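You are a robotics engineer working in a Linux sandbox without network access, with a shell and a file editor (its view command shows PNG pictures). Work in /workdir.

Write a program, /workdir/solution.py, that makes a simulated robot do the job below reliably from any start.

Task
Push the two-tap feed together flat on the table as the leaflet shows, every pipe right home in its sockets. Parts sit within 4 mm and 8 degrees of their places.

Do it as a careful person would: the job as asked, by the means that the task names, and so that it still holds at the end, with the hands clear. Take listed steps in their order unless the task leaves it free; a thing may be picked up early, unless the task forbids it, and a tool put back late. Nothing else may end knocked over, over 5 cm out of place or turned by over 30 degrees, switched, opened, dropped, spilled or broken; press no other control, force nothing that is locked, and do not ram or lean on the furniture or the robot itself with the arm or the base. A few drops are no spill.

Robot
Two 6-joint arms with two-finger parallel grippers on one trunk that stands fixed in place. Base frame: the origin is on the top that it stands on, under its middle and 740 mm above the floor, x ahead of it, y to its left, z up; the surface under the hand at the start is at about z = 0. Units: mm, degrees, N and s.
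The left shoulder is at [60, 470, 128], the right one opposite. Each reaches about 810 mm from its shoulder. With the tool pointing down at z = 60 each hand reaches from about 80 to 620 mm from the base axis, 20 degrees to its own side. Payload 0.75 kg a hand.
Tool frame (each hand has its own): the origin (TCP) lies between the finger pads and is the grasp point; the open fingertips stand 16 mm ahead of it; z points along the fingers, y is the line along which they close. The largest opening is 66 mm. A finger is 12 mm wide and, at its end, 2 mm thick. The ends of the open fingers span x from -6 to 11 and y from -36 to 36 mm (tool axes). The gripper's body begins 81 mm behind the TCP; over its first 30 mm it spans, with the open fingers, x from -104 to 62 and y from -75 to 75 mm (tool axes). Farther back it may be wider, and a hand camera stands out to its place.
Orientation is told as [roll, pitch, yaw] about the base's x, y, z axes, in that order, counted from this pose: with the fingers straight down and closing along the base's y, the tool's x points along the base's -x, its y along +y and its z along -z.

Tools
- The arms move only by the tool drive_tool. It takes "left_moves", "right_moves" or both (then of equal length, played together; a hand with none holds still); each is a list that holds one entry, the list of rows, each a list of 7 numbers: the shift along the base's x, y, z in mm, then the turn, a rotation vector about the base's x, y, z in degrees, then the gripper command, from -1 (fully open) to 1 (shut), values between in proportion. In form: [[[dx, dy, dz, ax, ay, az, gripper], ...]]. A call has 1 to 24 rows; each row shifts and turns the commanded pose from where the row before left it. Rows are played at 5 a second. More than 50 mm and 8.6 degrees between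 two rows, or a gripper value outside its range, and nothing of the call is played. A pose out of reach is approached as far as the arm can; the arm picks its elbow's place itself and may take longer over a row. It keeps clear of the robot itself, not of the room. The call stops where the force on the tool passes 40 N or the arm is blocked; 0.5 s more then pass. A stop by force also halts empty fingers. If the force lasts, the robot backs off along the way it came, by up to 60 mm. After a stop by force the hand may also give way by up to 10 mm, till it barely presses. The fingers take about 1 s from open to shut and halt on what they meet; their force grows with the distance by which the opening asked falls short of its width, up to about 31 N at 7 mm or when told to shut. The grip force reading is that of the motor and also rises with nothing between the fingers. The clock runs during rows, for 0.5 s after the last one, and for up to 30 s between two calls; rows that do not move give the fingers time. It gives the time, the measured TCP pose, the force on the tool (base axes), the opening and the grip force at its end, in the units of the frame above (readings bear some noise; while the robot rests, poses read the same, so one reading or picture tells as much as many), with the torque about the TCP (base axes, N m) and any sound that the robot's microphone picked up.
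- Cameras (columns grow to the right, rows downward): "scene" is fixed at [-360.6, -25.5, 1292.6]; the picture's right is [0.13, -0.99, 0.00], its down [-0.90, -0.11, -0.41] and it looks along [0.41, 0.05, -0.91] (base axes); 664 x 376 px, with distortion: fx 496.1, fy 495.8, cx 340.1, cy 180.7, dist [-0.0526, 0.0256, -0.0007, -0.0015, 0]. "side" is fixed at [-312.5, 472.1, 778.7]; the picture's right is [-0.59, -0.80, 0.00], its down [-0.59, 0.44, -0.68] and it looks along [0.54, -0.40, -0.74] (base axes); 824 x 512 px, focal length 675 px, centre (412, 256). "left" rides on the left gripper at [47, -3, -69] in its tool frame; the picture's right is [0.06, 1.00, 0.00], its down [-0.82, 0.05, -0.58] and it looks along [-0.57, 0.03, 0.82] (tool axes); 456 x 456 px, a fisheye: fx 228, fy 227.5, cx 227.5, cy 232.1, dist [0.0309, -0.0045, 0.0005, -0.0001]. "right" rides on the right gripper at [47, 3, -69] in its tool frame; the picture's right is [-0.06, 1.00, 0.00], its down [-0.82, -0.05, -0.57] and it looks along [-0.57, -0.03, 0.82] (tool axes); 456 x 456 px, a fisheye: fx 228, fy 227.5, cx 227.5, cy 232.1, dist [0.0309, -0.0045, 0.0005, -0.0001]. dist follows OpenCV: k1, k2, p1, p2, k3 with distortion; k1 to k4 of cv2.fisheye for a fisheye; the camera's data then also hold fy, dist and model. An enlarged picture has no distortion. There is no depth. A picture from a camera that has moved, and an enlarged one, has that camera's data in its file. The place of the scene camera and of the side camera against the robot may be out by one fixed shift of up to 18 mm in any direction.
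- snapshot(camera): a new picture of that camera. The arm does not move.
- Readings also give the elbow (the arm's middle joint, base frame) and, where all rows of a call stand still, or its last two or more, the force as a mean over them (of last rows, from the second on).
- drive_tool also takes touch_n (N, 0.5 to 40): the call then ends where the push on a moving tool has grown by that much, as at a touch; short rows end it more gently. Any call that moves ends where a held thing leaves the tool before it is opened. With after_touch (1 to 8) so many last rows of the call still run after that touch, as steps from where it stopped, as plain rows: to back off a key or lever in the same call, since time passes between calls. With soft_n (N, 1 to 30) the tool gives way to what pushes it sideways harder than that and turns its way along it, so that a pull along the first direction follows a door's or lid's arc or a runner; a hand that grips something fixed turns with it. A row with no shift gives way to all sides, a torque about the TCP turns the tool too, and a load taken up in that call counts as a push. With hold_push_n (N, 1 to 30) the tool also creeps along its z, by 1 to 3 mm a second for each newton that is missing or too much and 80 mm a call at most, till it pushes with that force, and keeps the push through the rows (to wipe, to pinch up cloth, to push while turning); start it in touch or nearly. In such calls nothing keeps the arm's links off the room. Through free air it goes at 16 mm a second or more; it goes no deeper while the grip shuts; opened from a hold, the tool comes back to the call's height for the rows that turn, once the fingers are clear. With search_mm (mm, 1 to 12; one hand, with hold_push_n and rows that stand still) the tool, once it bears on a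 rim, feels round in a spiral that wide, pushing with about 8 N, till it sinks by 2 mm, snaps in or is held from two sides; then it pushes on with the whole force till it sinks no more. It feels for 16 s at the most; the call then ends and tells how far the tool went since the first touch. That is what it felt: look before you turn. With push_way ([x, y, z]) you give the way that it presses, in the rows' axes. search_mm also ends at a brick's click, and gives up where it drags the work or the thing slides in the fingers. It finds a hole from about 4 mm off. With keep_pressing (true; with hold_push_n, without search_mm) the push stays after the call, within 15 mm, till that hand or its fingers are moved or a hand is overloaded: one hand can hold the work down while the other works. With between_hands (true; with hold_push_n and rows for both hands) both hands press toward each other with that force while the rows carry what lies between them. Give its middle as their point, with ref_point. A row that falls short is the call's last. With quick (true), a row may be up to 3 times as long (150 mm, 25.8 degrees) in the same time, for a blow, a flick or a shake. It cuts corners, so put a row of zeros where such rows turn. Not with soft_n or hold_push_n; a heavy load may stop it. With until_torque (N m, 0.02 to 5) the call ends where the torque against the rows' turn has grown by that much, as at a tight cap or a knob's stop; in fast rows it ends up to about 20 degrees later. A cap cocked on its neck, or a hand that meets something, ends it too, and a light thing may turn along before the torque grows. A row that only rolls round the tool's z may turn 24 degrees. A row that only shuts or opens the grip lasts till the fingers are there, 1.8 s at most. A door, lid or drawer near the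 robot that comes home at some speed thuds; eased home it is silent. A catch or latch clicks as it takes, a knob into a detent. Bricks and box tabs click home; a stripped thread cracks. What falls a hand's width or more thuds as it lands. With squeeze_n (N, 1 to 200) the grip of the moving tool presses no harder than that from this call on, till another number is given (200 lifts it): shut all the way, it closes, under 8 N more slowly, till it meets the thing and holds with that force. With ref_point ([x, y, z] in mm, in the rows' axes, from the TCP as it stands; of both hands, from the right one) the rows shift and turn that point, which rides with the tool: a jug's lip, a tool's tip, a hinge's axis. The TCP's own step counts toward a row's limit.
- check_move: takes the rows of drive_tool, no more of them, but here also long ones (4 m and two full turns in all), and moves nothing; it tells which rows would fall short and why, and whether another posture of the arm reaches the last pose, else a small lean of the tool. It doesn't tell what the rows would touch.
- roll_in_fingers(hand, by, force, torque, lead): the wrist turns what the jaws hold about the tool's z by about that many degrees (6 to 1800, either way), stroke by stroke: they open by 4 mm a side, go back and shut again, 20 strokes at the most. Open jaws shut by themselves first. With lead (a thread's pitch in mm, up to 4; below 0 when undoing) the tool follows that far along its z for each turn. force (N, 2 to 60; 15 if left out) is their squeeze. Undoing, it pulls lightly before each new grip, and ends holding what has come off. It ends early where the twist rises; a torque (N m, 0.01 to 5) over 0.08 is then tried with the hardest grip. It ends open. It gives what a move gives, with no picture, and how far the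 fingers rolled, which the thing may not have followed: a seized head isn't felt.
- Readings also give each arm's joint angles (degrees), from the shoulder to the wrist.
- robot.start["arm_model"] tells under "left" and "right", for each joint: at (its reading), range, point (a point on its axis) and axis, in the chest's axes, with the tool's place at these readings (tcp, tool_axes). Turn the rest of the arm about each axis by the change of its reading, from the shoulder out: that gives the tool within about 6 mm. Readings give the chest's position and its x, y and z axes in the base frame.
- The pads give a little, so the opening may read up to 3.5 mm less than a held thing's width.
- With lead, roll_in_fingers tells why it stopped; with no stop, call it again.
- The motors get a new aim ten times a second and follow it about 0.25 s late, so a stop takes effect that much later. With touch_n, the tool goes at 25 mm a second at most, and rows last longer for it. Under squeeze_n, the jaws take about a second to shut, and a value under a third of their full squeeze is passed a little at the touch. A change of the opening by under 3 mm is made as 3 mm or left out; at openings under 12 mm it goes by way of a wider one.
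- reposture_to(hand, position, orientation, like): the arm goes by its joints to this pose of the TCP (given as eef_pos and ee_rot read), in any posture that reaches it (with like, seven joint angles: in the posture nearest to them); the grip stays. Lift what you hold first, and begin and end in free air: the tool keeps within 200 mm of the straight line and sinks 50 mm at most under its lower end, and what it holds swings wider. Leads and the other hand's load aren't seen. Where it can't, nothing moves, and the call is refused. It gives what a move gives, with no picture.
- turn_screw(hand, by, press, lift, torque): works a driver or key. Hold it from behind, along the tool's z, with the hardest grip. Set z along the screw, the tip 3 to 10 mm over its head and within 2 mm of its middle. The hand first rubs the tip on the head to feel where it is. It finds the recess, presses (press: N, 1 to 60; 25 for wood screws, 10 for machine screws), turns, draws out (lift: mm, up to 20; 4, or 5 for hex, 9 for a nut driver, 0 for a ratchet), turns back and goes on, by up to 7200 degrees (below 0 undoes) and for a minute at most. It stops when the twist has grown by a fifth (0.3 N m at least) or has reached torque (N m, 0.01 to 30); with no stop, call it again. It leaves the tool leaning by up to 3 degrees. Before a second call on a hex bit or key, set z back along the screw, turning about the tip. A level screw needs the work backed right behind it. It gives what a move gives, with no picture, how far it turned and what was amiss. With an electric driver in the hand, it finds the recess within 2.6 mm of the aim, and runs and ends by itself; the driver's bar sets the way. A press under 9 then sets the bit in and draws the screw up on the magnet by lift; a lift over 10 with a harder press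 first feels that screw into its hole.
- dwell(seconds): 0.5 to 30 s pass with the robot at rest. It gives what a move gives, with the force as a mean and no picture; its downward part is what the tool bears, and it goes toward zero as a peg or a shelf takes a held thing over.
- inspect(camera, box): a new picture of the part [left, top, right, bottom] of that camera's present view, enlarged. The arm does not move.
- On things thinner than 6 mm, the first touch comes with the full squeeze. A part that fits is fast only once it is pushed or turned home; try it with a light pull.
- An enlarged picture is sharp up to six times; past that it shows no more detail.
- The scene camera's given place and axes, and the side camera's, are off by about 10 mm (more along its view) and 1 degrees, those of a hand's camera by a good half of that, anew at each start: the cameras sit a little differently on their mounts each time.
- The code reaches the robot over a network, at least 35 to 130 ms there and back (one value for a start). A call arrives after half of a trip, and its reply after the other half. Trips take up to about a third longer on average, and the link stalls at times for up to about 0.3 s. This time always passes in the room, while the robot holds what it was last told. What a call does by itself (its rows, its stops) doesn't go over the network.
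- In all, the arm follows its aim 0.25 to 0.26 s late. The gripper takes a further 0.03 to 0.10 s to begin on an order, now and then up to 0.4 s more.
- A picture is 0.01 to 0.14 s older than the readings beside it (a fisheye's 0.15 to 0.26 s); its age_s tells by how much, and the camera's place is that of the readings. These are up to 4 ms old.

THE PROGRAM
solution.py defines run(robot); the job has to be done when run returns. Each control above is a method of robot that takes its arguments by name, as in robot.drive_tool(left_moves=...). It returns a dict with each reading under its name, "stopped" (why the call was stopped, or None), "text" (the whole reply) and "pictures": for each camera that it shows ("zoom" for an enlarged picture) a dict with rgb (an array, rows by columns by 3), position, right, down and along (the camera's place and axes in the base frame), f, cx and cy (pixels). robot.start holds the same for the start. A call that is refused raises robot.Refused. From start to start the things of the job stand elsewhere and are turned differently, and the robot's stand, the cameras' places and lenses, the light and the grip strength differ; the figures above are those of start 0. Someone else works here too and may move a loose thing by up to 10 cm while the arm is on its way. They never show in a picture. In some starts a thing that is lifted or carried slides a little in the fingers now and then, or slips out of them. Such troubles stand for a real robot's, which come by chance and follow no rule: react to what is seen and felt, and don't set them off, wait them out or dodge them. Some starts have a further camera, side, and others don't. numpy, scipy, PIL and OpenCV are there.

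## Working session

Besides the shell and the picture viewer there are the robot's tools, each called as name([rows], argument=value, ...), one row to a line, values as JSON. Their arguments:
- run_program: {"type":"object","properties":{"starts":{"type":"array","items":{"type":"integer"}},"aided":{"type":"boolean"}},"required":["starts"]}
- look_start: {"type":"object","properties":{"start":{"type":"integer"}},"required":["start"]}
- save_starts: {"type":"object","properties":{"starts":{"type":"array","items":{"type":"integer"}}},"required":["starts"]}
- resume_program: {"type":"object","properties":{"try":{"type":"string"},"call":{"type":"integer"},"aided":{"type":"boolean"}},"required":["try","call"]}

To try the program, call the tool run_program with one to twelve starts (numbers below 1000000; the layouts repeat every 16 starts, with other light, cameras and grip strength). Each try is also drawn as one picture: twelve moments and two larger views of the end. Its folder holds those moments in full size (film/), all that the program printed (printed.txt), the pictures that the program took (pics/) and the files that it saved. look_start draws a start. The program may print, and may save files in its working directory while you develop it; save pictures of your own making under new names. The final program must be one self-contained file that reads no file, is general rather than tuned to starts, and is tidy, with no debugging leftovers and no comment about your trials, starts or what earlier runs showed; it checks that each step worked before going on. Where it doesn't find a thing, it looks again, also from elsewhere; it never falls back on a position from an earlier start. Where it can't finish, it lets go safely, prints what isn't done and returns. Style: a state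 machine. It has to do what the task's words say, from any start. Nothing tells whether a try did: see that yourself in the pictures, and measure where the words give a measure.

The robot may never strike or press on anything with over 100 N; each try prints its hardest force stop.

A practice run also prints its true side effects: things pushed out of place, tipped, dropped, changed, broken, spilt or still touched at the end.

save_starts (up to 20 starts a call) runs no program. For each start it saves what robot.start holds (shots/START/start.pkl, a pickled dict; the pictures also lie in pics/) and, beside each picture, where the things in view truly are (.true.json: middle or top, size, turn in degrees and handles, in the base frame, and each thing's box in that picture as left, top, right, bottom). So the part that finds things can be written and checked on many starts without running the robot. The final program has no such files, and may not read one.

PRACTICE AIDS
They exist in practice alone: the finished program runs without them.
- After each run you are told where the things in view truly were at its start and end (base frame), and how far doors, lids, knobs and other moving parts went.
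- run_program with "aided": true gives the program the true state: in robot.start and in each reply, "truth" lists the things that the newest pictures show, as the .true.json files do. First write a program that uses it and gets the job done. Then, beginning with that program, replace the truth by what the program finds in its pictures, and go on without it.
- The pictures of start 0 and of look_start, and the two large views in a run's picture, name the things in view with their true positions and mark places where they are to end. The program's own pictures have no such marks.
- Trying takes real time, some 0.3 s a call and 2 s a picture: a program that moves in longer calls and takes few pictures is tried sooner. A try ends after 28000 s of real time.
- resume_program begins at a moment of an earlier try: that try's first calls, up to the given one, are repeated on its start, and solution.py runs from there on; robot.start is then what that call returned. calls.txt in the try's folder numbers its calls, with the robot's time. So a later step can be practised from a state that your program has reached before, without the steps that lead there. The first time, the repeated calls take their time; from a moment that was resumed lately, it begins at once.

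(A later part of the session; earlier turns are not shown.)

```bash
cd /workdir && cat parts/60_map.py
```

```text
# ---------------------------------------------------------------- what is known of the table

SEARCH = ((8, False), (5, False), (2.5, False), (1.2, True), (0.7, True))
WIDE_SEARCH = ((18, False), (14, False), (10, False), *SEARCH)
SLIDE_SPREAD = (3, 0, 2, 0, 3, 0)
ARM_SPREAD = (1.2, 0.5, 0.5, 2.5, 2, 2.5, 5, 2.5, 1.5, 0.6, 0.6, 0.4)


def twist_about(point):
    """Turns a shift and a turn about `point` into the same motion about the base's origin."""
    return np.block([[np.eye(3), np.radians(np.cross(np.eye(3), point))], [np.zeros((3, 3)), np.eye(3)]])


def levers(points, directions):
    """How far points move along their directions for each unit of a motion about the base's origin."""
    return np.c_[directions, np.radians(np.cross(points, directions))]


class Part:
    """One part. `local` is its pose on the table, or in the hand of the arm that holds it; None if unknown."""

    def __init__(self, shape, index):
        self.shape, self.slots = shape, slice(24 + 6 * index, 30 + 6 * index)
        self.local, self.arm, self.fitted = None, None, False
        self.seen, self.agreement, self.last_place = 0, 0.0, None

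    @property
    def T(self):
        return self.arm.tool @ self.local if self.arm else self.local

    @property
    def balls(self):
        return placed(self.T, self.shape.balls)

    @property
    def loose(self):
        return self.local is not None and not self.arm and not self.fitted


class Joint:
    """A port of a part that goes into, or over, a port of a part that is already in the feed."""

    def __init__(self, part, port, parent, parent_port):
        self.part, self.port, self.parent, self.parent_port = part, port, parent, parent_port

    @property
    def home(self):
        return self.part.shape.depths[self.port] + self.parent.shape.depths[self.parent_port]

    def frames(self):
        return self.part.T @ self.part.shape.ports[self.port], self.parent.T @ self.parent.shape.ports[self.parent_port]

    def state(self):
        """Depth, then the part's sideways offset and its turn against the parent's port (base axes)."""
        own, other = self.frames()
        axis, offset = (own if self.parent.shape.is_pipe else other)[:3, 0], own[:3, 3] - other[:3, 3]
        return (offset @ unit(own[:3, 0] - other[:3, 0]), offset - (offset @ axis) * axis,
                np.degrees(np.cross(own[:3, 0], other[:3, 0])))


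class Map:
    """The parts' poses and the arms' errors, estimated together from the hand cameras' pictures."""

    def __init__(self, arms):
        self.arms, self.joints, self.leaflet = arms, [], None
        shapes = [shape for shape, count in KIT.items() for _ in range(count)]
        self.parts = [Part(shape, index) for index, shape in enumerate(shapes)]
        self.covariance = np.diag(np.square(ARM_SPREAD * 2 + (1.0,) * 6 * len(shapes)))
        self.jumps, self.stir = np.zeros(len(self.covariance)), 0.0

    @property
    def known(self):
        return [part for part in self.parts if part.local is not None]

    @property
    def lost(self):
        return [part for part in self.parts if part.local is None]

    def blur(self, item, spread):
        self.covariance[item.slots, item.slots] += np.diag(np.square(spread))

    def reset(self, part, local, spread):
        part.local = local
        self.covariance[part.slots], self.covariance[:, part.slots] = 0, 0
        self.blur(part, spread)

    def lay(self, part, T, spread=15.0):
        """Notes that a part lies flat on the table at about T."""
        part.arm, height = None, FITTING_RADIUS if part.fitted else part.shape.radius
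        self.stir += 1.5 * part.fitted
        self.reset(part, flat(*T[:2, 3], height, heading(T[:3, 0])), [spread, spread, 0.1, 0.1, 0.1, spread])

    def attach(self, part, arm):
        """Notes that the fingers have shut on a part, which centres it between them."""
        local = inverse(arm.tool) @ part.T
        legs = [local @ port for port in part.shape.ports]
        leg = min(legs, key=lambda port: abs(port[1, 3]) + 20 * abs(port[1, 0]) + 0.1 * length(port[:3, 3]))
        axis = leg[:3, 0]
        contact = leg[:3, 3] + axis * (([PAD_X, 0, 7] - leg[:3, 3]) @ axis)
        turn = rot(np.degrees(np.cross(axis, unit(axis * [1, 0, 1]))))
        local = frame(contact * [1, 0, 1], turn) @ frame(-contact) @ local
        part.arm, arm.held = arm, part
        self.stir += 1.0 * part.fitted
        self.reset(part, local, [1.0, 1.0, 1.0, 1.0, 1.0, 1.0])

    def detach(self, arm):
        """Notes that the fingers no longer hold their part, and returns it."""
        part, arm.held = arm.held, None
        part.last_place = part.T[:3, 3]
        self.lay(part, part.T, 3.0)
        return part

    def join(self, joint):
        self.joints.append(joint)
        joint.part.fitted = joint.parent.fitted = True

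    def lose(self, part):
        """Forgets where a part is, and that it was in the feed."""
        part.local, self.joints = None, [joint for joint in self.joints if joint.part is not part]
        for other in self.parts:
            other.fitted = any(other in (joint.part, joint.parent) for joint in self.joints)

    def bears(self, part):
        return any(joint.parent is part for joint in self.joints)

    def hidden(self, eye, rays):
        """Which rays meet the robot itself or the leaflet."""
        met = self.leaflet.meets(eye, rays) if self.leaflet else np.zeros(len(rays), bool)
        for arm in self.arms:
            met |= meets_fingers(eye, rays, arm.tool, arm.opening)
            if length(apply(arm.tool, arm.mount[:3, 3]) - eye) > 20:
                met |= meets_balls(eye, rays, arm.balls()[2 * len(FINGER_BALLS) - 1:])
        return met | meets_balls(eye, rays, MAST_BALLS[:12]) | meets_balls(eye, rays, COLUMN_BALLS)

    @staticmethod
    def neighbours(part, poses):
        return [(other.shape, T) for other, T in poses.items()
                if other is not part and length(T[:3, 3] - poses[part][:3, 3]) < 150]

    def edges(self, picture, part, poses):
        return picture.edges(part.shape, poses[part], self.neighbours(part, poses), self.hidden)

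    def in_view(self, picture, poses):
        margin = 60 * picture.focal[0] / picture.eye[2]
        return [part for part, T in poses.items() if length(T[:3, 3] - picture.eye) < 2.5 * picture.eye[2] + 60
                and np.all(np.abs(picture.project(T[:3, 3]) - np.array(picture.light.shape[::-1]) / 2)
                           < np.array(picture.light.shape[::-1]) / 2 + margin)]

    def align(self, pictures, start):
        """A first estimate of the arms' errors: those with which the pictures agree on where the parts lie."""
        for picture in pictures:
            picture.update_pose()
        sightings = [(picture, shape, picture.project(T[:3, 3]))
                     for picture in pictures for _, shape, T in picture.strangers([])]
        pairs = [(i, j) for (i, first), (j, second) in itertools.combinations(enumerate(sightings), 2)
                 if first[0] is not second[0] and first[1] is second[1]]

        def misses(errors):
            for arm in self.arms:
                arm.errors = errors[arm.slots]
            for picture in pictures:
                picture.update_pose()
            spots = [picture.on_plane(pixel, shape.radius)[:2] for picture, shape, pixel in sightings]
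            return np.reshape([spots[i] - spots[j] for i, j in pairs], (-1, 2))

        errors, prior = np.concatenate([arm.errors for arm in self.arms]), np.diag(1 / np.square(ARM_SPREAD * 2))
        for reach in np.geomspace(start, 6, 10):
            J = np.transpose([(misses(errors + step) - misses(errors)).ravel() / 0.1 for step in 0.1 * np.eye(24)])
            miss = misses(errors)
            weighted = J.T * np.repeat(1 / (1 + (length(miss) / reach) ** 2) ** 2, 2) / (3 + reach / 4) ** 2
            self.covariance[:24, :24] = np.linalg.inv(prior + weighted @ J)
            errors = errors - self.covariance[:24, :24] @ (weighted @ miss.ravel() + prior @ errors)
        misses(errors)

    def observe(self, pictures, search):
        """Brings the map up to date with new pictures."""
        self.let_time_pass()
        newcomers = [part for picture in pictures for part in self.reconcile(picture)]
        self.adjust(pictures, search)
        if self.find_slides(pictures):
            self.adjust(pictures, search)
        for part in self.known:
            part.last_place = part.T[:3, 3]
        for picture in pictures:
            self.forget_absent(picture, newcomers)
        for joint in self.joints:
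            if joint.state()[0] < 2 and not joint.part.arm and not self.bears(joint.part):
                self.lose(joint.part)

    def forget_absent(self, picture, newcomers):
        """Loses the parts that a near picture does not show where the map has them."""
        poses = {part: part.T for part in self.known}
        for part in self.in_view(picture, poses):
            if part.arm or self.bears(part) or length(part.T[:3, 3] - picture.eye) > 1.7 * picture.eye[2]:
                continue
            inside = picture.support(self.edges(picture, part, poses))[1]
            if inside < (0.25 if part.fitted else 0.55) or part in newcomers and part.agreement < 0.4:
                self.lose(part)

    def find_slides(self, pictures):
        """Edges say little of how far a straight part has slid in the fingers or out of its joint; labels do."""
        poses, shifts, found = {part: part.T for part in self.known}, np.arange(-30, 31, 2), False
        for part, T in poses.items():
            if (part.shape.is_pipe or part.shape is SOCKET) and not part.loose and not self.bears(part):
                slid = [T @ frame(shift * EX) for shift in shifts]
                scores = np.zeros(len(shifts)) + sum(
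                    picture.likeness(part.shape, slid, self.neighbours(part, poses)) for picture in pictures
                    if length(T[:3, 3] - picture.eye) < 1.5 * picture.eye[2] + 20)
                scores -= 0.4 * np.abs(shifts)
                if scores.max() > scores[shifts == 0] + 2.5:
                    part.local, found = part.local @ frame(shifts[scores.argmax()] * EX), True
                    self.blur(part, [3, 3, 1, 1, 1, 1])
        return found

    def let_time_pass(self):
        stir, self.stir = self.stir, 0.4
        for arm in self.arms:
            moved = difference(arm.tool, arm.last_seen)
            if arm.held and arm.held.fitted:
                stir += length(arm.held.T[:3, 3] - arm.held.last_place)
            travel = min(length(moved[:3]) + 2 * length(moved[3:]), 100) + (15 if arm.held else 0)
            self.blur(arm, [0] * 6 + [0.1 + 0.008 * travel] * 3 + [0.02 + 0.002 * travel] * 3)
            arm.last_seen = arm.tool
        for part in self.known:
            self.blur(part, [0.2, 0.2, 0, 0, 0, 0.2] if part.loose else
                      [0.5, 0.1, 0.3, 0.1, 0.4, 0.1] if part.arm else [stir] * 3 + [0.3 + 0.3 * stir] * 3)

    def reconcile(self, picture):
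        """Finds loose parts that are not where the map has them; returns those that it has entered anew."""
        poses = {part: part.T for part in self.known}
        sure = [part for part in self.known if not part.loose]
        for part in self.in_view(picture, poses):
            count, inside, outside = picture.support(self.edges(picture, part, poses))
            if part.loose and count and min(inside, outside) > 0.9:
                sure.append(part)
        newcomers = []
        for _, shape, T in picture.strangers([(part.shape, poses[part]) for part in sure]):
            rivals = [part for part in self.parts if part.shape is shape and part not in sure]
            distances = [45 if part.local is None else length(part.T[:3, 3] - T[:3, 3]) for part in rivals]
            if min(distances, default=np.inf) > 150:
                continue
            part = rivals[int(np.argmin(distances))]
            sure.append(part)
            for other in self.known:
                if other not in sure and gaps(other.balls, placed(T, shape.balls)).min() < -18:
                    self.lose(other)
            if part.local is not None:
                if shape.is_pipe and T[:3, 0] @ part.T[:3, 0] < 0:
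                    T = T @ flat(0, 0, 0, 180)
                jump = difference(T, part.T)
                J = levers(np.tile(T[:3, 3], (2, 1)), np.eye(3)[:2]) @ (self.motion(part) - self.motion(picture.arm))
                if abs(jump[5]) < 15 and length(jump[:3]) < 4 + 3 * np.sqrt(np.trace(J @ self.covariance @ J.T)):
                    part.local = T
                    self.jumps[part.slots] += jump
                    continue
            self.lay(part, T)
            newcomers.append(part)
        return newcomers

    def motion(self, item):
        """How an arm's hand or a part moves, about the base's origin, with each of the unknowns."""
        J = np.zeros((6, len(self.covariance)))
        if isinstance(item, Arm):
            tool = item.tool
            steps = [difference(item.tool_at(item.joints, item.errors + step), tool) for step in 0.1 * np.eye(12)]
            J[:, item.slots] = twist_about(tool[:3, 3]) @ np.transpose(steps) / 0.1
        elif item.arm:
            J += self.motion(item.arm)
            J[:, item.slots] = twist_about(item.T[:3, 3]) @ np.kron(np.eye(2), item.arm.tool[:3, :3])
        else:
            J[:, item.slots] = twist_about(item.T[:3, 3])
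        return J

    def ties(self, motions):
        """Weighted equations for what is known without looking: joints are coaxial, the feed lies flat."""
        equations = [np.zeros((0, len(self.covariance) + 1))]
        for joint in self.joints:
            depth, offset, turn = joint.state()
            own, other = joint.frames()
            port = own if joint.part.shape.is_pipe else other
            axes = own[:3, :3].T
            rows = np.vstack([levers(np.tile(port[:3, 3], (3, 1)), axes), np.c_[np.zeros((2, 3)), axes[1:]]])
            wanted = np.r_[joint.home - depth, -axes[1:] @ offset, -axes[1:] @ turn]
            equations.append(np.c_[rows @ (motions[joint.part] - motions[joint.parent]), wanted]
                             / np.array([[0.8 if depth > joint.home else 8], [0.5], [0.5], [1.2], [1.2]]))
        lifted = any(arm.held and arm.held.fitted for arm in self.arms)
        for part in self.known:
            if part.fitted and not lifted:
                ends = apply(part.T, [port[:3, 3] for port in part.shape.ports] + [np.zeros(3)])
                rows = levers(ends, np.tile(EZ, (len(ends), 1))) @ motions[part]
                equations.append(np.c_[rows, FITTING_RADIUS - ends[:, 2]] / (2.0 if part.shape.is_pipe else 0.4))
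            if part.fitted and len(part.shape.ports) < 3 and part.shape is not ELBOW and not part.arm:
                equations.append(np.r_[np.r_[np.zeros(3), part.T[:3, 0]] @ motions[part], 0][None])
        return np.vstack(equations)

    def adjust(self, pictures, search):
        """Moves parts and hands till the parts' outlines lie on the edges in the pictures."""
        size, prior = len(self.covariance), np.linalg.inv(self.covariance)
        away, self.jumps = self.jumps, np.zeros(size)
        for reach, sharp in [(0, False)] * bool(self.joints) + list(search):
            motions = {item: self.motion(item) for item in self.arms + self.known}
            poses, blocks = {part: part.T for part in self.known}, []
            for picture in pictures if reach else ():
                picture.update_pose()
                for part in self.in_view(picture, poses):
                    edges = self.edges(picture, part, poses)
                    if len(edges["point"]) >= 8:
                        J = levers(edges["point"], edges["normal"]) @ (motions[part] - motions[picture.arm])
                        blocks.append((part, J, edges["scale"], *picture.offsets(edges, reach, sharp)))
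            ties = self.ties(motions)
            base, pull = prior + ties[:, :-1].T @ ties[:, :-1], ties[:, :-1].T @ ties[:, -1] - prior @ away
            step, biases = np.zeros(size), [0.0] * len(blocks)
            for lenience in (4, 2, 1, 1):
                H, g, fits = base.copy(), pull.copy(), []
                for index, (part, J, scale, offsets, clear) in enumerate(blocks):
                    noise = np.hypot(0.5 / scale, 0.1) if sharp else np.hypot(1 / scale, 0.5)
                    miss = (offsets - J @ step - biases[index]) / np.maximum(0.7 * noise, reach * (0.15 if sharp else 0.3))
                    weights = clear / (1 + (miss / lenience) ** 2) ** 2 / (2 * noise) ** 2
                    shared = weights / (weights.sum() + (0.4 * noise.mean()) ** -2)
                    biases[index] = shared @ (offsets - J @ step)
                    weighted = (J - shared @ J).T * weights
                    H, g = H + weighted @ J, g + weighted @ offsets
                    fits.append((part, (np.abs(miss) < 2) & (clear > 0.15)))
                step = np.linalg.solve(H, g)
            away += step
            for arm in self.arms:
                arm.errors = arm.errors + step[arm.slots]
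            for part in self.known:
                part.local = stepped(part.local, step[part.slots])
        self.covariance = np.linalg.inv(H)
        for picture in pictures:
            picture.update_pose()
        for part in self.parts:
            good = np.concatenate([[]] + [good for other, good in fits if other is part])
            part.seen, part.agreement = good.sum(), good.sum() / max(len(good), 1)
```

```bash
cd /workdir && cat parts/70_planning.py parts/80_rig.py
```

```text
# ---------------------------------------------------------------- planning

HOVER, LEAD_IN, TRAVEL_ROOM, TIGHTEST = 65.0, 12.0, 15.0, -6.0
FIXED_BALLS = np.vstack([MAST_BALLS, COLUMN_BALLS, PLINTH_BALLS]) + [0, 0, 0, 6]
FINGERS = 2 * len(FINGER_BALLS)


class Setback(Exception):
    """Something did not go as planned; the job goes on from what is then seen."""


def above(T, distance=HOVER):
    return T @ frame(-distance * EZ)


def resting(arm):
    return arm.joints_to(frame((230, 345 * arm.side, 175), tool_axes(-60 * arm.side, 10)))


class Grip:
    """An arm's hold across a part, `back` mm behind one of its ports; facing 0 looks out of that port."""

    def __init__(self, arm, shape, port, back, facing, lean, spare=10, roll=0):
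        self.arm, self.port, self.opening = arm, port, 2 * (shape.radius + spare)
        self.T = (shape.ports[port] @ frame(-back * EX, rot(roll * EX) @ tool_axes(facing, lean))
                  @ frame((-PAD_X, 0, shape.radius - 21 - abs(roll) / 7)))


def carrying_grips(arms, shape):
    """All ways to carry a part, the most upright first."""
    ports = range(len(shape.ports))
    middle = [(0, length(shape.ports[0][:3, 3]))] if shape.is_pipe or shape is SOCKET else [(port, 15) for port in ports]
    ends = [(port, 18 if shape.is_pipe else 9) for port in ports]
    kinds = [(middle, 10, 0), (middle + ends, 5, 0)] + [(middle + ends, 5, roll) for roll in (12, -12, 22, -22, 30, -30)]
    return [Grip(arm, shape, port, back, facing, lean, spare, roll) for places, spare, roll in kinds
            for lean in (0, 15, -15, 30) for port, back in places for facing in (0, 180) for arm in arms]


class Step:
    """One part of the leaflet: where it goes, against the tee's frame, and what is held while it goes on."""

    def __init__(self, name, shape, side=0, port=0, parent=None, parent_port=0, steady=None):
        self.name, self.shape, self.side, self.port = name, shape, side, port
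        self.parent, self.parent_port, self.steady = parent, parent_port, steady
        self.part, self.place, self.depth = None, np.eye(4), 0.0
        if parent:
            self.depth = shape.depths[port] + parent.shape.depths[parent_port]
            mouth = parent.place @ parent.shape.ports[parent_port]
            self.place = mouth @ flat(-self.depth, 0, 0, 180) @ inverse(shape.ports[port])

    def backed_off(self, distance):
        return shifted(self.place, -distance * (self.place @ self.shape.ports[self.port])[:3, 0])

    def shortfall(self, part):
        """How far a part, with the pipe between it and the steadied fitting, is from being home."""
        place = self.steady.part.T @ inverse(self.steady.place) @ self.place
        return (place - part.T)[:3, 3] @ (place @ self.shape.ports[self.port])[:3, 0]

    def holds(self, arms):
        """Pairs of a grip that pushes the part on and a grip that steadies the feed, the best first."""
        back = 2 * length(self.shape.ports[0][:3, 3]) - 20 if self.shape.is_pipe else 11 if self.shape is ELBOW else 24
        for lean, other_lean, other_back in [(25, 25, 15), (25, 32, 9), (17, 32, 9), (10, 36, 7)]:
            for arm, other in (arms, arms[::-1]):
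                if self.side * arm.side >= 0:
                    port = self.steady.port if self.steady.parent else int(other.side > 0)
                    yield (Grip(arm, self.shape, self.port, back, 0, lean),
                           Grip(other, self.steady.shape, port, other_back, 180, other_lean))


def leaflet_steps():
    sides = {"left": 1, "right": -1}
    tee = Step("tee", TEE)
    runs = [Step(f"{name} long pipe", LONG_PIPE, side, 0, tee, int(side > 0), tee) for name, side in sides.items()]
    elbows = [Step(f"{name} elbow", ELBOW, run.side, int(run.side > 0), run, 1, tee) for name, run in zip(sides, runs)]
    drops = [Step(f"{name} short pipe", SHORT_PIPE, elbow.side, 0, elbow, 1 - elbow.port, elbow)
             for name, elbow in zip(sides, elbows)]
    sockets = [Step(f"{name} socket", SOCKET, drop.side, 0, drop, 1, drop.parent) for name, drop in zip(sides, drops)]
    return [tee, *runs, *elbows, *drops, *sockets, Step("branch pipe", SHORT_PIPE, 0, 0, tee, 2, tee)]


class Planner:
    """Finds grips, places and routes that keep clear of the robot, the leaflet and the parts."""

    def __init__(self, world):
        self.map, self.arms, self.random = world, world.arms, np.random.default_rng(0)
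        self.table, self.shunned = None, []

    def other(self, arm):
        return self.arms[arm is self.arms[0]]

    def obstacles(self, arm, but=(), at_rest=False):
        other = self.other(arm)
        return np.vstack([FIXED_BALLS, other.balls(resting(other) if at_rest else None) + [0, 0, 0, 3]]
                         + [part.balls for part in self.map.known if part not in but and part.arm is not arm])

    def room(self, arm, joints, opening, obstacles, load=NO_BALLS, floor=-np.inf):
        """The distance to spare round an arm and its load."""
        stretch = 2 * (np.minimum(joints - JOINT_RANGE[:, 0], JOINT_RANGE[:, 1] - joints).min() + 1)
        if stretch < -8:
            return stretch
        balls = np.vstack([arm.balls(joints, opening), placed(arm.tool_at(joints), load)])
        heights = balls[:, 2] - balls[:, 3]
        return min(stretch, gaps(balls, obstacles).min(), heights.min() - floor,
                   heights[FINGERS:FINGERS + len(PALM_BALLS)].min() - 34,
                   self.map.leaflet.gap(balls) - 12 if self.map.leaflet else np.inf)

    def has_room(self, grip, T, obstacles, spare):
        return all(self.room(grip.arm, grip.arm.joints_to(above(T @ grip.T, height)), grip.opening, obstacles) > spare
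                   for height in (0, HOVER, 15, 35))

    def can_take(self, grip, T, obstacles, spare=2.0):
        """Whether a grip has room on a part at T, and has not failed to get there before."""
        failed = any(arm is grip.arm and length(difference(T @ grip.T, pose)) < 8 for arm, pose in self.shunned)
        return not failed and self.has_room(grip, T, obstacles, spare)

    def route(self, arm, goal):
        """Joint angles that lead through free air to the joint angles `goal`."""
        obstacles, start = self.obstacles(arm), arm.joints
        load = placed(arm.held.local, arm.held.shape.balls) if arm.held else NO_BALLS
        opening = max(arm.opening, (1 - arm.grip) * FULL_OPENING / 2)
        ends = [(q, self.room(arm, q, opening, obstacles, load, 32)) for q in (start, goal)]

        def travel(a, b):
            return length((a - b) * [8, 8, 6, 3, 3, 2])

        def free(q):
            needed = min([TRAVEL_ROOM] + [room - 2 + 0.08 * travel(q, end) for end, room in ends])
            return self.room(arm, q, opening, obstacles, load, 32) > needed

        for attempt in range(600 if ends[1][1] > TIGHTEST - 3 else 0):
            spread, path = 15 + 0.25 * attempt, [goal]
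            if attempt:
                offset = spread * (self.random.normal(size=3) * [1, 1, 0.4] + 0.8 * EZ)
                shares = np.sort(self.random.uniform(-0.3, 1.3, 2)).clip(0, 1)
                path = [arm.joints_to(shifted(arm.tool_at(start + share * (goal - start)), offset))
                        for share in shares] + path
            if all(map(free, path)) and all(free(q) for a, b in zip([start] + path, path)
                                            for q in np.linspace(a, b, int(travel(a, b) / 20) + 2)[1:-1]):
                return path
        raise Setback(f"no free way for the {arm.name} arm")

    def hands_for(self, step, origin):
        """The room to spare and the two grips with which a step is best done."""
        options = []
        for grip, steady in step.holds(self.arms):
            holding = origin @ step.steady.place @ steady.T
            poses = [origin @ step.backed_off(distance) @ grip.T for distance in (-4, step.depth + LEAD_IN)]
            rooms = []
            for T in (holding, above(holding)):
                joints = steady.arm.joints_to(T)
                others = np.vstack([FIXED_BALLS, steady.arm.balls(joints, steady.opening)])
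                rooms += [self.room(steady.arm, joints, steady.opening, FIXED_BALLS)]
                rooms += [self.room(grip.arm, grip.arm.joints_to(pose), grip.opening, others)
                          for pose in poses + [above(pose) for pose in poses]]
            options.append((min(rooms), grip, steady))
            if min(rooms) > 4:
                break
        return max(options, key=lambda option: option[0])

    def choose_origin(self, steps):
        """The place for the tee, on the table between the arms, that leaves the hands most room."""
        standing = np.concatenate([part.balls[:, 0] for part in self.map.known] + [[0, self.map.leaflet.T[0, 3]]])
        self.table = standing.min(), standing.max()

        def merit(origin):
            rooms = [min(self.hands_for(step, origin)[0], 8) for step in steps[1:]]
            return (sum(rooms) + 5 * min(rooms) - 0.05 * abs(origin[0, 3] - 150)
                    + min(0, self.on_table(origin[:2, 3])))

        return max((flat(x, 0, FITTING_RADIUS, -90) for x in range(110, 241, 10)), key=merit)

    def on_table(self, point):
        """How far a point lies within the strip on which things were seen to stand."""
        return min(point[0] - self.table[0], self.table[1] - point[0])

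    def zone(self, step, origin):
        """Balls that cover what a step's part and the fingers pass through."""
        if step.parent is None:
            return placed(origin, step.shape.balls)
        _, grip, steady = self.hands_for(step, origin)
        places = [origin @ step.backed_off(distance) for distance in (0, step.depth + LEAD_IN)]
        hands = [(grip, T) for T in places] + [(steady, origin @ step.steady.place)]
        return np.vstack([placed(T, step.shape.balls) for T in places]
                         + [arm_balls(T @ hold.T, T[:3, 3], hold.opening)[:FINGERS] for hold, T in hands])

    def fitting_grips(self, step, origin):
        """The grips with which a part can be brought to its place."""
        if step.parent is None:
            return [grip for grip in carrying_grips(self.arms, TEE)[:36] if self.can_take(grip, origin, FIXED_BALLS)]
        grip = self.hands_for(step, origin)[1]
        turned = copy.copy(grip)
        turned.T, turned.port = flat(0, 0, 0, 180) @ grip.T, 1
        return [grip, turned] if step.shape.is_pipe else [grip]

    def first_fit(self, grips, part, T):
        """The first of the grips that can take the part if it lies at T."""
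        obstacles = {arm: self.obstacles(arm, [part], at_rest=True) for arm in self.arms}
        return next((grip for grip in grips if self.can_take(grip, T, obstacles[grip.arm])), None)

    def transfer(self, part, zone, near, next_grips=None):
        """A grip, of the nearer arm if it can be, and a place to which it can carry a part; or None."""
        for spare in (2, -2, TIGHTEST):
            choices = [self.usable_grips(arm, part, spare) for arm in self.arms[::1 if part.T[1, 3] > 0 else -1]]
            if any(choices):
                break
        return next(filter(None, (self.find_place(part, grips, zone, near, next_grips) for grips in choices)), None)

    def usable_grips(self, arm, part, spare):
        obstacles = self.obstacles(arm, [part], at_rest=True)
        grips = (grip for grip in carrying_grips([arm], part.shape) if self.can_take(grip, part.T, obstacles, spare))
        return list(itertools.islice(grips, 4))

    def find_place(self, part, grips, zone, near, next_grips=None):
        """One of the grips and a free place outside `zone`, from where one of `next_grips` can take the part."""
        obstacles = {arm: self.obstacles(arm, [part], at_rest=True) for arm in self.arms}
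        taken = np.vstack([zone + [0, 0, 0, 28], FIXED_BALLS + [0, 0, 0, 25]]
                          + [other.balls + [0, 0, 0, 26] for other in self.map.known if other is not part])
        spots = [spot for spot in itertools.product(range(-100, 400, 20), range(-380, 381, 20))
                 if grips and self.on_table(spot) > 12 and gaps(np.array([[*spot, 16, 13]]), taken).min() > 0]
        for spot in sorted(spots, key=lambda spot: length(near[:2] - spot)):
            for turn in sorted(range(-180, 180, 30), key=abs):
                T = flat(*spot, part.shape.radius, heading(part.T[:3, 0]) + turn)
                balls = placed(T, part.shape.balls)
                if (gaps(balls, taken).min() < 0 or self.map.leaflet.gap(balls) < 45
                        or min(map(self.on_table, balls)) < -5):
                    continue
                if next_grips is None or any(self.can_take(grip, T, obstacles[grip.arm], 8) for grip in next_grips):
                    for grip in grips:
                        if self.can_take(grip, T, obstacles[grip.arm], 5):
                            return grip, T
        return None

    def view_of(self, arm, point, height):
        """Joint angles, near the present ones, at which the camera looks down on a point; or None."""
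        obstacles = self.obstacles(arm, at_rest=True)
        views = [arm.joints_to(frame(np.r_[point[:2], height] - back * toward(facing), tool_axes(facing, lean)))
                 for facing in range(0, 360, 30) for back, lean in ((55, 25), (-70, 10))]
        views.sort(key=lambda joints: np.abs(joints - arm.joints).sum())
        return next((joints for joints in views if self.room(arm, joints, FULL_OPENING, obstacles) > 12), None)


# ---------------------------------------------------------------- moving, looking, taking and letting go

class Rig:
    """Moves the arms and looks through their cameras, keeping the map up to date."""

    def __init__(self, robot):
        self.robot = robot
        self.arms = [Arm(name, index, robot.start) for index, name in enumerate(("left", "right"))]
        self.map = Map(self.arms)
        self.planner = Planner(self.map)

    def play(self, rows, **options):
        """Plays each given arm's rows, all together."""
        count = max(map(len, rows.values()))
        rows = {arm: own + [arm.still()] * (count - len(own)) for arm, own in rows.items()}
        for first in range(0, count, 24):
            try:
                reply = self.robot.drive_tool(**options, **{arm.name + "_moves": [own[first:first + 24]]
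                                                            for arm, own in rows.items()})
                trouble = reply["stopped"] or next((key for key in reply if "out of reach" in key), None)
            except self.robot.Refused as refusal:
                reply, trouble = self.robot.dwell(seconds=0.5), refusal
            for arm in self.arms:
                arm.read(reply)
                if arm.held and arm.opening < 2 * arm.held.shape.radius - 8:
                    part = self.map.detach(arm)
                    trouble = f"the {part.shape.name} has left the {arm.name} hand"
                    if not part.fitted:
                        self.map.lose(part)
            if trouble:
                for arm in rows:
                    arm.command = arm.joints
                raise Setback(f"a move was cut short: {trouble}")

    def follow(self, arm, path, pace):
        self.play({arm: arm.rows(path, pace)})
        arm.learn()

    def travel(self, arm, joints):
        if np.abs(joints - arm.joints).max() > 1:
            self.follow(arm, self.planner.route(arm, joints), 35)

    def rest(self, arm):
        if np.abs(resting(arm) - arm.joints).max() > 4:
            self.travel(arm, resting(arm))

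    def reach(self, arm, T, tolerance=1.5, tries=3, pace=18):
        """Goes straight to T, in several tries if need be; returns by how much it is still missed."""
        for _ in range(tries):
            self.follow(arm, [arm.joints_to(T)], pace)
            miss = difference(T, arm.tool)
            miss = max(length(miss[:3]), length(miss[3:]))
            if miss < tolerance or miss > 15:
                break
        return miss

    def press(self, paths, pace):
        """Leads tools through poses that they may be kept from; the push grows only with the way that is left."""
        self.play({arm: arm.rows([arm.joints_to(T) for T in poses], pace) for arm, poses in paths.items()})

    def relax(self, *arms):
        """Takes the strain out of arms that have been pushing."""
        self.play({arm: arm.rows_to(arm.joints - arm.sag) for arm in arms})

    def shoot(self, arm):
        shot = self.robot.snapshot(camera=arm.name)["pictures"][arm.name]
        arm.read_picture(shot)
        picture = Picture(shot, arm)
        picture.classify(self.map.hidden)
        return picture

    def look(self, *arms, search=SEARCH):
        pictures = [self.shoot(arm) for arm in arms]
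        self.map.observe(pictures, search=search)
        return pictures

    def look_at(self, arm, point, height):
        """Looks down on a point of the table, if the arm can get there."""
        joints = self.planner.view_of(arm, point, height)
        if joints is not None:
            self.rest(self.planner.other(arm))
            self.travel(arm, joints)
            self.look(arm)

    def take(self, grip, part):
        """Makes sure from above that a part is still there, and shuts the fingers on it."""
        arm, name, planned = grip.arm, part.shape.name, part.T
        arm.open_to(grip.opening)
        for height in (HOVER, HOVER - 15):
            self.travel(arm, arm.joints_to(above(part.T @ grip.T, height)))
            self.look(arm)
            if part.local is None or length(difference(part.T, planned)) > 20:
                raise Setback(f"the {name} is not where it was")
            if part.seen > 15 and part.agreement > 0.3:
                break
        else:
            raise Setback(f"the {name} is not clearly seen")
        if part.loose and not self.planner.has_room(grip, part.T, self.planner.obstacles(arm, [part]), TIGHTEST - 1):
            raise Setback(f"there is no room for the fingers round the {name}")
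        pose = part.T @ grip.T
        self.planner.shunned.append((arm, pose))
        if self.reach(arm, above(pose, 32), 4, 2) > 12 or self.reach(arm, pose) > 3 and self.reach(arm, pose, 3) > 4:
            raise Setback(f"the fingers did not get down to the {name}")
        self.planner.shunned.pop()
        arm.open_to(0)
        self.play({arm: [arm.still()]})
        if abs(arm.opening + 1.2 - 2 * part.shape.radius) > 2.8:
            raise Setback(f"the fingers missed the {name}")
        self.map.attach(part, arm)

    def rise(self, *arms):
        self.play({arm: arm.rows([arm.joints_to(above(arm.tool))], 18) for arm in arms})
        for arm in arms:
            arm.learn()

    def open_fingers(self, arm):
        if arm.held:
            self.map.detach(arm)
        arm.open_to(np.clip(arm.opening + 16, 46, FULL_OPENING))
        self.play({arm: [arm.still()]})

    def let_go(self, *arms):
        for arm in arms:
            self.open_fingers(arm)
        self.rise(*arms)

    def carry_to(self, arm, T):
        """Takes what an arm holds through the air, and looks whether it has slid in the fingers."""
        self.travel(arm, arm.joints_to(T))
        self.map.blur(arm.held, SLIDE_SPREAD)
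        self.look(arm)

    def put(self, grip, T):
        """Lays what an arm holds on the table at T."""
        arm, part, pose = grip.arm, grip.arm.held, T @ grip.T
        self.carry_to(arm, above(pose))
        balls = placed(pose @ part.local, part.shape.balls)
        lowest = (balls[:, 2] - balls[:, 3]).min()
        pose = shifted(pose, np.r_[(T - pose @ part.local)[:2, 3], max(-0.5 - lowest, -3)])
        if gaps(placed(T, part.shape.balls), self.planner.obstacles(arm)).min() < 5:
            raise Setback(f"the place for the {part.shape.name} is not free")
        self.reach(arm, above(pose, 15), tries=1)
        self.reach(arm, pose, 2.5, 2)
        self.let_go(arm)
        self.look(arm)
```

```bash
cd /workdir && cat parts/90_job.py
```

```text
# ---------------------------------------------------------------- the job, as a state machine

VIEWS = np.array([(230, 200, 215, 180, 20), (200, 260, 190, 100, 25), (230, 200, 190, 0, 25),
                  (230, 130, 180, -50, 25), (200, 130, 170, -130, 25), (170, 230, 170, -150, 25)], float)
WIGGLE = 0.8 * np.array([(0, 0), (1, 0), (0, 1), (-1, 0), (0, -1)])
ENTRY_HEIGHTS = (0.5, -1.5, 2.5, -3, 0.5, -1.5, 4, -3, 1.5)
MOST_OFFSET, MOST_SHORTFALL, MOST_SLIDE = 3.5, 3.0, 8.0
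MOST_STATES, MOST_SETBACKS, MOST_NUDGES = 600, 30, 14


class Job:
    """Each state is a method that returns the next state. After a Setback the next state is `recover`."""

    def __init__(self, robot):
        self.rig = Rig(robot)
        self.map, self.planner, self.arms = self.rig.map, self.rig.planner, self.rig.arms
        self.steps = leaflet_steps()
        self.origin = self.step = self.part = self.grip = self.steady = self.goal = self.joint = self.mouth = None
        self.setbacks = self.tries = self.nudges = 0
        self.checked = False

    def run(self, state):
        for _ in range(MOST_STATES):
            try:
                state = state()
            except Setback as setback:
                print("Setback:", setback)
                self.setbacks += 1
                state = self.recover
            if state is None or self.setbacks > MOST_SETBACKS:
                break
        self.finish()

    @property
    def waiting(self):
        return [step for step in self.steps if step.part is None]

    def decide(self):
        """Chooses what to do next from what the map shows."""
        if not all(arm.calibrated for arm in self.arms):
            return self.calibrate
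        if self.map.leaflet is None:
            return self.survey
        for step in self.steps[1:]:
            if step.part and not step.part.fitted:
                step.part, self.checked = None, False
        if self.map.lost:
            return self.search
        self.locate_feed()
        if not self.waiting:
            return self.inspect
        self.step = step = self.waiting[0]
        grips = self.planner.fitting_grips(step, self.origin)
        options = [(self.planner.first_fit(grips, part, part.T), part)
                   for part in self.map.known if part.loose and part.shape is step.shape]
        if not options:
            raise Setback(f"there is no loose part for the {step.name}")
        self.grip, self.part = min(options, key=lambda option: (option[0] is None, -step.side * option[1].T[1, 3]))
        self.goal = self.origin
        if self.in_the_way(20):
            return self.clear
        if self.grip is None:
            return self.relay
        return self.fetch if step.parent else self.carry

    def locate_feed(self):
        """The feed's frame is chosen freely at first; from the first joint on it is the tee's own."""
        tee = self.map.parts[0]
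        if self.origin is None:
            self.origin = self.planner.choose_origin(self.steps)
        if self.map.joints:
            self.origin = flat(*tee.T[:2, 3], FITTING_RADIUS, heading(tee.T[:3, 0]))
        else:
            miss = difference(tee.T, self.origin)
            self.steps[0].part = tee if length(miss[:2]) < 7 and abs(miss[5]) < 4 else None

    def in_the_way(self, margin):
        zone, used = self.planner.zone(self.step, self.origin), (self.part, self.steps[0].part)
        return [part for part in self.map.known
                if part.loose and part not in used and gaps(part.balls, zone).min() < margin]

    def kept_free(self, steps):
        return np.vstack([NO_BALLS] + [self.planner.zone(step, self.origin) for step in steps])

    # ------------------------------------------------------------ finding things

    def view(self, arm, view):
        x, y, z, facing, lean = view + self.planner.random.normal(0, 6, 5) * bool(self.setbacks)
        self.rig.travel(arm, arm.joints_to(frame((x, y * arm.side, z), tool_axes(facing * arm.side, lean))))

    def calibrate(self):
        """Finds where each camera sits on its hand, and how far the hands are from where they are read."""
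        pictures = []
        for view in VIEWS:
            for arm in sorted(self.arms, key=lambda arm: -arm.side * arm.tool[1, 3]):
                self.view(arm, view)
                pictures.append(self.rig.shoot(arm))
        for arm in self.arms:
            mount = find_mount(arm, [picture for picture in pictures if picture.arm is arm])
            if mount is None:
                raise Setback(f"the {arm.name} fingertips were not found in the pictures")
            arm.mount, arm.calibrated = mount, True
        for start in (50, 15):
            self.map.align(pictures, start)
        return self.decide

    def survey(self):
        """Finds the leaflet and the parts."""
        pictures = []
        for view in VIEWS[::-1]:
            for arm in self.arms:
                self.view(arm, view)
                pictures += self.rig.look(arm)
        self.map.leaflet = Leaflet.find(pictures)
        if self.map.leaflet is None:
            raise Setback("the leaflet was not found")
        return self.decide

    def search(self):
        """Looks for a missing part round where it was last seen, and then farther and farther away."""
        part = self.map.lost[0]
        centre, spread = ((150, 0, 0), 150) if part.last_place is None else (part.last_place, 0)
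        for attempt in range(14):
            point = centre + (spread + 20 * attempt) * self.planner.random.normal(size=3)
            self.rig.look_at(self.arms[int(point[1] < 0)], np.clip(point, -420, 420), 130)
            if part.local is not None:
                return self.decide
        raise Setback(f"a {part.shape.name} was not found")

    # ------------------------------------------------------------ moving loose parts

    def clear(self):
        """Plans to move a part out of the way, if it can be to where it is easy to take later."""
        for part in self.in_the_way(20):
            uses = [step for step in self.waiting if step.shape is part.shape and step.side * part.T[1, 3] >= 0]
            wishes = [(self.waiting, self.planner.fitting_grips(step, self.origin)) for step in uses[:1]]
            for steps, next_grips in wishes + [(self.waiting, None), ([self.step], None)]:
                plan = self.planner.transfer(part, self.kept_free(steps), part.T[:3, 3], next_grips)
                if plan:
                    self.part, (self.grip, self.goal) = part, plan
                    return self.carry
        raise Setback(f"there is no room for the {self.step.name}")

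    def relay(self):
        """Plans to move the next part to where it can be taken with the grip that fits it."""
        step = self.step
        near = (self.origin @ step.backed_off(60) if step.parent else self.origin)[:3, 3]
        plan = (self.planner.transfer(self.part, NO_BALLS, near, self.planner.fitting_grips(step, self.origin))
                or self.planner.transfer(self.part, placed(self.part.T, step.shape.balls), near))
        if not plan:
            raise Setback(f"the {step.name} cannot be taken where it lies")
        self.grip, self.goal = plan
        return self.carry

    def carry(self):
        """Moves a loose part to another place."""
        self.rig.rest(self.planner.other(self.grip.arm))
        self.rig.take(self.grip, self.part)
        self.rig.rise(self.grip.arm)
        self.rig.put(self.grip, self.goal)
        return self.decide

    # ------------------------------------------------------------ making a joint

    def aim(self, depth, aside=(0, 0)):
        """The pushing hand's pose with the part in line with the joint and `depth` mm into it."""
        port = self.step.steady.part.T @ self.mouth
        axis = -port[:3, 0]
        across = unit(np.cross(EZ, axis))
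        own = frame(port[:3, 3], np.column_stack([axis, across, np.cross(axis, across)])) @ frame((depth, *aside))
        return own @ inverse(self.part.local @ self.part.shape.ports[self.joint.port])

    @property
    def entry_height(self):
        """How far above the joint's axis the present try aims. A long pipe's end looks higher than it is."""
        return ENTRY_HEIGHTS[self.tries] - 2 * (self.joint.parent.shape is LONG_PIPE)

    def look_at_joint(self):
        """Measures the joint with both cameras, and notes where its mouth is against the steadied fitting."""
        for search in (SEARCH, WIDE_SEARCH):
            self.rig.look(self.grip.arm, self.steady.arm, search=search)
            if self.joint.parent.local is None:
                break
            if all(part.seen > 4 and part.agreement > 0.2 for part in (self.part, self.joint.parent)):
                self.mouth = inverse(self.step.steady.part.T) @ self.joint.frames()[1]
                return self.joint.state()
            for part in (self.part, self.step.steady.part):
                self.map.blur(part, SLIDE_SPREAD)
        raise Setback(f"the joint of the {self.step.name} is not clearly seen")

    def fetch(self):
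        """Picks up the next part with the grip that will push it on, and brings it above its joint."""
        arm, step, part = self.grip.arm, self.step, self.part
        _, pushing, self.steady = self.planner.hands_for(step, self.origin)
        self.rig.rest(self.steady.arm)
        self.rig.take(self.grip, part)
        if self.grip.port != step.port:
            part.local = part.local @ flat(0, 0, 0, 180)
        self.rig.rise(arm)
        self.joint, self.tries = Joint(part, step.port, step.parent.part, step.parent_port), 0
        self.rig.carry_to(arm, above(self.origin @ step.backed_off(step.depth + LEAD_IN) @ inverse(part.local)))
        slide = difference(inverse(part.local), pushing.T)
        if max(length(slide[:3]), length(slide[3:])) > MOST_SLIDE:
            raise Setback(f"the {step.name} has slid in the fingers")
        return self.hold

    def hold(self):
        """Steadies the feed with the other hand, and lowers the part before its joint."""
        part = self.step.steady.part
        if part.local is None or length(difference(part.T, self.origin @ self.step.steady.place)) > 20:
            raise Setback(f"the {part.shape.name} is not where it was")
        self.rig.take(self.steady, part)
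        self.raise_mouth()
        if self.in_the_way(2):
            raise Setback(f"something lies in the way of the {self.step.name}")
        self.rig.reach(self.grip.arm, self.aim(-LEAD_IN), 3.0, 2)
        return self.line_up

    def raise_mouth(self):
        """Lifts and tips the steadied fitting till a pipe's end is high enough for a fitting to go over it."""
        arm, height = self.steady.arm, 15 if self.part.shape.is_pipe else max(21, 19 - self.entry_height)
        for _ in range(3):
            self.look_at_joint()
            port = self.joint.frames()[1]
            missing = min(height - port[2, 3], 7)
            if missing < 1.2:
                break
            tip = np.degrees(0.6 * missing / max((port - arm.tool)[:3, 3] @ port[:3, 0], 60))
            self.rig.reach(arm, stepped(arm.tool, np.r_[0.4 * missing * EZ, tip * np.cross(port[:3, 0], EZ)]), 1.2, 2)

    def line_up(self):
        """Brings the part in line with the joint, just short of it."""
        _, offset, turn = self.look_at_joint()
        for _ in range(4):
            if length(offset) > 15:
                break
            self.rig.reach(self.grip.arm, self.aim(-4), 1.4, 2, 5)
            _, offset, turn = self.look_at_joint()
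            if length(offset) < 2.5 and length(turn) < 2:
                break
        if length(offset) > 5:
            raise Setback(f"the {self.step.name} does not come in line")
        return self.enter

    def enter(self):
        """Wiggles the part in by a few millimetres, allowing each time for how it has strayed."""
        arm, depth, aside = self.grip.arm, 0.0, np.array([0, self.entry_height])
        self.rig.reach(arm, self.aim(-1.5, aside), 1.2, 2, 2)
        for _ in range(3):
            goal, axis = self.aim(depth + 6.5, aside), self.joint.frames()[0][:3, 0]
            self.rig.press({arm: [self.aim(depth + 3.5, aside + wiggle) for wiggle in WIGGLE] + [goal]}, 2)
            arm.learn_across(goal, axis)
            depth = self.look_at_joint()[0]
            if depth > 3.2:
                return self.slide_on
        return self.back_off

    def back_off(self):
        """Draws the part back for a try at another height, since heights are hard to see from above."""
        self.tries += 1
        if self.tries == len(ENTRY_HEIGHTS):
            raise Setback(f"the {self.step.name} does not go on")
        self.rig.reach(self.grip.arm, self.aim(-7), 2.0, 2, 5)
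        self.raise_mouth()
        return self.line_up

    def slide_on(self):
        """Slides the part on in strokes. Where it binds, it is wiggled and the other hand leans against it."""
        arm, other = self.grip.arm, self.steady.arm
        anchor, axis, lean = other.tool, self.joint.frames()[0][:3, 0], 0.0
        for _ in range(8):
            if self.step.shortfall(self.part) < 8:
                break
            lean = np.clip(lean + 1.5 * (other.tool - anchor)[:3, 3] @ axis, 0, 30)
            depth = self.joint.state()[0] + min(self.step.shortfall(self.part) - 5, 9) + lean / 2
            wiggles = [self.aim(depth, 2 * wiggle) for wiggle in WIGGLE[1:] if lean > 3]
            self.rig.press({arm: wiggles + [self.aim(depth)], other: [shifted(anchor, -lean * axis)]}, 4)
        return self.push

    def push(self):
        """Pushes the part home, and harder each time that the pictures show it short."""
        arm, step = self.grip.arm, self.step
        for beyond in (3.5, 4.5, 6):
            self.rig.press({arm: [self.aim(self.joint.state()[0] + step.shortfall(self.part) + beyond)]}, 3)
            self.rig.relax(arm, self.steady.arm)
            self.look_at_joint()
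            if step.shortfall(self.part) < 1.0:
                break
        if step.shortfall(self.part) > 4:
            raise Setback(f"the {step.name} does not go home")
        step.part = self.part
        self.map.join(self.joint)
        return self.release

    def release(self):
        self.rig.let_go(self.steady.arm, self.grip.arm)
        self.rig.look(*self.arms)
        return self.decide

    # ------------------------------------------------------------ checking the finished feed

    @property
    def ends(self):
        """The steps whose parts can be seen whole: the fittings and the branch pipe."""
        return [step for step in self.steps
                if step.part and step.part.fitted and (not step.shape.is_pipe or step.side == 0)]

    def faults(self, margin=0.0):
        """The parts that are not home, or not in their places against the tee."""
        return [step for step in self.ends[1:] if step.shortfall(step.part) > MOST_SHORTFALL - margin
                or length((step.part.T - self.origin @ step.place)[:2, 3]) > MOST_OFFSET - margin]

    def correction(self, step):
        """The shift and turn that bring a part to its place in the frame that suits the whole feed best."""
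        places, spots = np.array([(end.place[:3, 3], end.part.T[:3, 3]) for end in self.ends]).transpose(1, 0, 2)
        a, b = places - places.mean(0), spots - spots.mean(0)
        R = rot(heading((np.sum(a * b), np.cross(a, b)[:, 2].sum())) * EZ)
        best = frame(spots.mean(0) - R @ places.mean(0), R)
        if step.parent and step.shortfall(step.part) > 1.2:
            axis = (best @ step.place @ step.shape.ports[step.port])[:3, 0]
            best = shifted(best, axis * (step.shortfall(step.part) - (best @ step.place - step.part.T)[:3, 3] @ axis))
        return difference(best @ step.place, step.part.T) * [1, 1, 0, 0, 0, 1]

    def misfit(self, step):
        """How far a part is from its place, its turn counted by what it does to the parts beyond."""
        miss = self.correction(step)
        return length(miss[:2]) + {TEE: 130, ELBOW: 25}.get(step.shape, 0) * np.radians(abs(miss[5]))

    def inspect(self):
        """Measures the whole feed, and chooses a part to nudge if anything is amiss."""
        for arm in self.arms:
            for x, y in ((115, -45), (30, 15)):
                self.rig.look_at(arm, apply(self.origin, (-x * arm.side, y, 0)), 90)
        if self.map.lost:
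            return self.decide
        self.locate_feed()
        self.checked = True
        if not self.faults(1.3 * (1 - self.nudges / MOST_NUDGES)) or self.nudges == MOST_NUDGES:
            return None
        self.step = max(self.ends, key=self.misfit)
        return self.nudge

    def nudge(self):
        """Takes hold of a fitted part and moves it to its place."""
        self.nudges, self.checked, step = self.nudges + 1, False, self.step
        _, pushing, steady = self.planner.hands_for(step if step.parent else self.steps[-1], self.origin)
        self.part, self.grip = step.part, pushing if step.parent else steady
        arm = self.grip.arm
        self.rig.rest(self.planner.other(arm))
        self.rig.take(self.grip, self.part)
        for _ in range(3):
            self.rig.look(arm)
            if self.misfit(step) < 1.2:
                break
            self.rig.reach(arm, stepped(self.part.T, self.correction(step)) @ inverse(self.part.local), tries=1, pace=3)
        self.rig.let_go(arm)
        return self.decide

    # ------------------------------------------------------------ setbacks and the end

    def recover(self):
        """Draws a part back out of an unfinished joint, frees both hands and lifts them."""
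        carrier = self.grip.arm if self.grip and self.grip.arm.held and not self.part.fitted else None
        if carrier and self.joint and self.joint.part is self.part and self.joint.parent.local is not None:
            depth, offset, _ = self.joint.state()
            if depth > -5 and length(offset) < 10:
                back = -(depth + LEAD_IN) * self.joint.frames()[0][:3, 0]
                self.rig.reach(carrier, shifted(carrier.tool, back), 3.0, 2, 5)
        self.joint = None
        for arm in self.arms:
            if arm is not carrier and arm.grip > -1:
                self.rig.open_fingers(arm)
            if arm.tool[2, 3] < 55:
                self.rig.rise(arm)
        return self.lay_down if carrier else self.decide

    def lay_down(self):
        """Puts the part that is still in the hand on a free place."""
        plan = (self.planner.find_place(self.part, [self.grip], self.kept_free(self.waiting), self.part.T[:3, 3])
                or self.planner.find_place(self.part, [self.grip], NO_BALLS, self.part.T[:3, 3]))
        if not plan:
            raise Setback(f"there is no place for the {self.part.shape.name}")
        self.rig.rest(self.planner.other(self.grip.arm))
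        self.rig.put(*plan)
        return self.decide

    def finish(self):
        """Leaves the hands empty and clear, and tells what is not done."""
        for _ in range(3):
            try:
                if self.recover() == self.lay_down:
                    self.lay_down()
                for arm in self.arms:
                    self.rig.rest(arm)
                break
            except Setback as setback:
                print("Setback:", setback)
        undone = [f"the {step.name} is not fitted" for step in self.waiting]
        if self.checked:
            undone += [f"the {step.name} is not right in its place" for step in self.faults()]
        elif not undone:
            undone = ["the feed has not been measured"]
        print("Not done: " + "; ".join(undone) if undone else "The feed is together.")


def run(robot):
    job = Job(robot)
    job.run(job.decide)
```

```bash
cd /workdir && cat tmp/mock.py | head -80; time OMP_NUM_THREADS=1 timeout 550 python tmp/mock.py q 0 0 5 2>&1 | tail -20
```

```text
"""runs the job's logic without robot or vision"""
import sys,io,contextlib; sys.path.insert(0,'tmp')
import plan; from plan import *
F=plan.F=load.load('99')
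class Rob:
    class Refused(Exception): pass
def run(n,verbose=False,jitter=0,seed=0):
    M,T=setup(n); rng=np.random.default_rng(seed)
    if jitter:
        for p in M.known:
            for _ in range(20):
                old=p.local; p.local=F.stepped(old,np.r_[rng.normal(0,jitter,2),0,0,0,rng.normal(0,jitter)])
                if F.gaps(p.balls,np.vstack([F.FIXED_BALLS]+[o.balls for o in M.known if o is not p])).min()>18 and M.leaflet.gap(p.balls)>30: break
                p.local=old
    r=Rob(); r.start=pickle.load(open(f'shots/{n}/start.pkl','rb')); job=F.Job(r)
    rig=job.rig; job.map=rig.map=M; job.arms=rig.arms=M.arms; job.planner=rig.planner=F.Planner(M)
    log=[]; worst=[0]
    for a in M.arms:
        a.calibrated=True; a.joints=F.resting(a)
        def rows(path,pace,a=a): return [('to',path[-1])]
        a.rows=rows
    def play(rows):
        for a,rr in rows.items():
            if rr[0][0]=='to':
                q=rr[0][1]; old=a.joints; a.joints=q; worst[0]=max(worst[0],q[1])
                if a.held and job.joint and job.joint.part is a.held and not a.held.fitted and F.length(job.joint.state()[1])<3 and job.joint.state()[0]>job.step.depth: a.joints=a.joints_to(job.aim(job.step.depth))
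            a.opening=(1-a.grip)*33
            if a.grip==1:
                p=min(M.known,key=lambda p:F.length(p.balls[:,:3]-a.tool[:3,3]).min()-2*p.shape.radius); a.opening=2*p.shape.radius-1.2
    def look(*arms,**k):
        for p in M.known: p.seen,p.agreement=99,1
        if job.joint and job.joint.parent.shape.is_pipe: job.joint.parent.local[2,3]=18
    rig.play=lambda rows,**k:play(rows); rig.look=look; rig.relax=lambda *a:None
    for name in 'clear relay carry fetch nudge recover lay_down inspect'.split():
        def w(f=getattr(job,name),name=name):
            log.append(name[:3]+(job.grip.arm.name[0].upper() if name in('carry','fetch') else ''))
            if verbose: print(name,job.step.name,job.part.shape.name,job.part.T[:2,3],job.goal[:2,3])
            if name=='inspect':
                for s in job.steps: s.part.local[2,3]=16
            return f()
        setattr(job,name,w)
    t=time.time(); out=io.StringIO()
    with contextlib.redirect_stdout(sys.stdout if verbose else out): job.run(job.decide)
    print(n,'X0 %.0f'%job.origin[0,3],'carries',sum(l.startswith('car') for l in log),'j2max %.0f'%worst[0],'%.0fs'%(time.time()-t),[x[:60] for x in sorted(set(out.getvalue().split('\n')))[1:]],flush=True)
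if __name__=='__main__':
    for n in map(int,sys.argv[3:]): run(n,sys.argv[1]=='v',float(sys.argv[2]))
0 X0 150 carries 5 j2max 55 6s ['The feed is together.']
5 X0 210 carries 8 j2max 57 5s ['The feed is together.']
real	0m10.962s
user	0m10.874s
sys	0m0.048s
```

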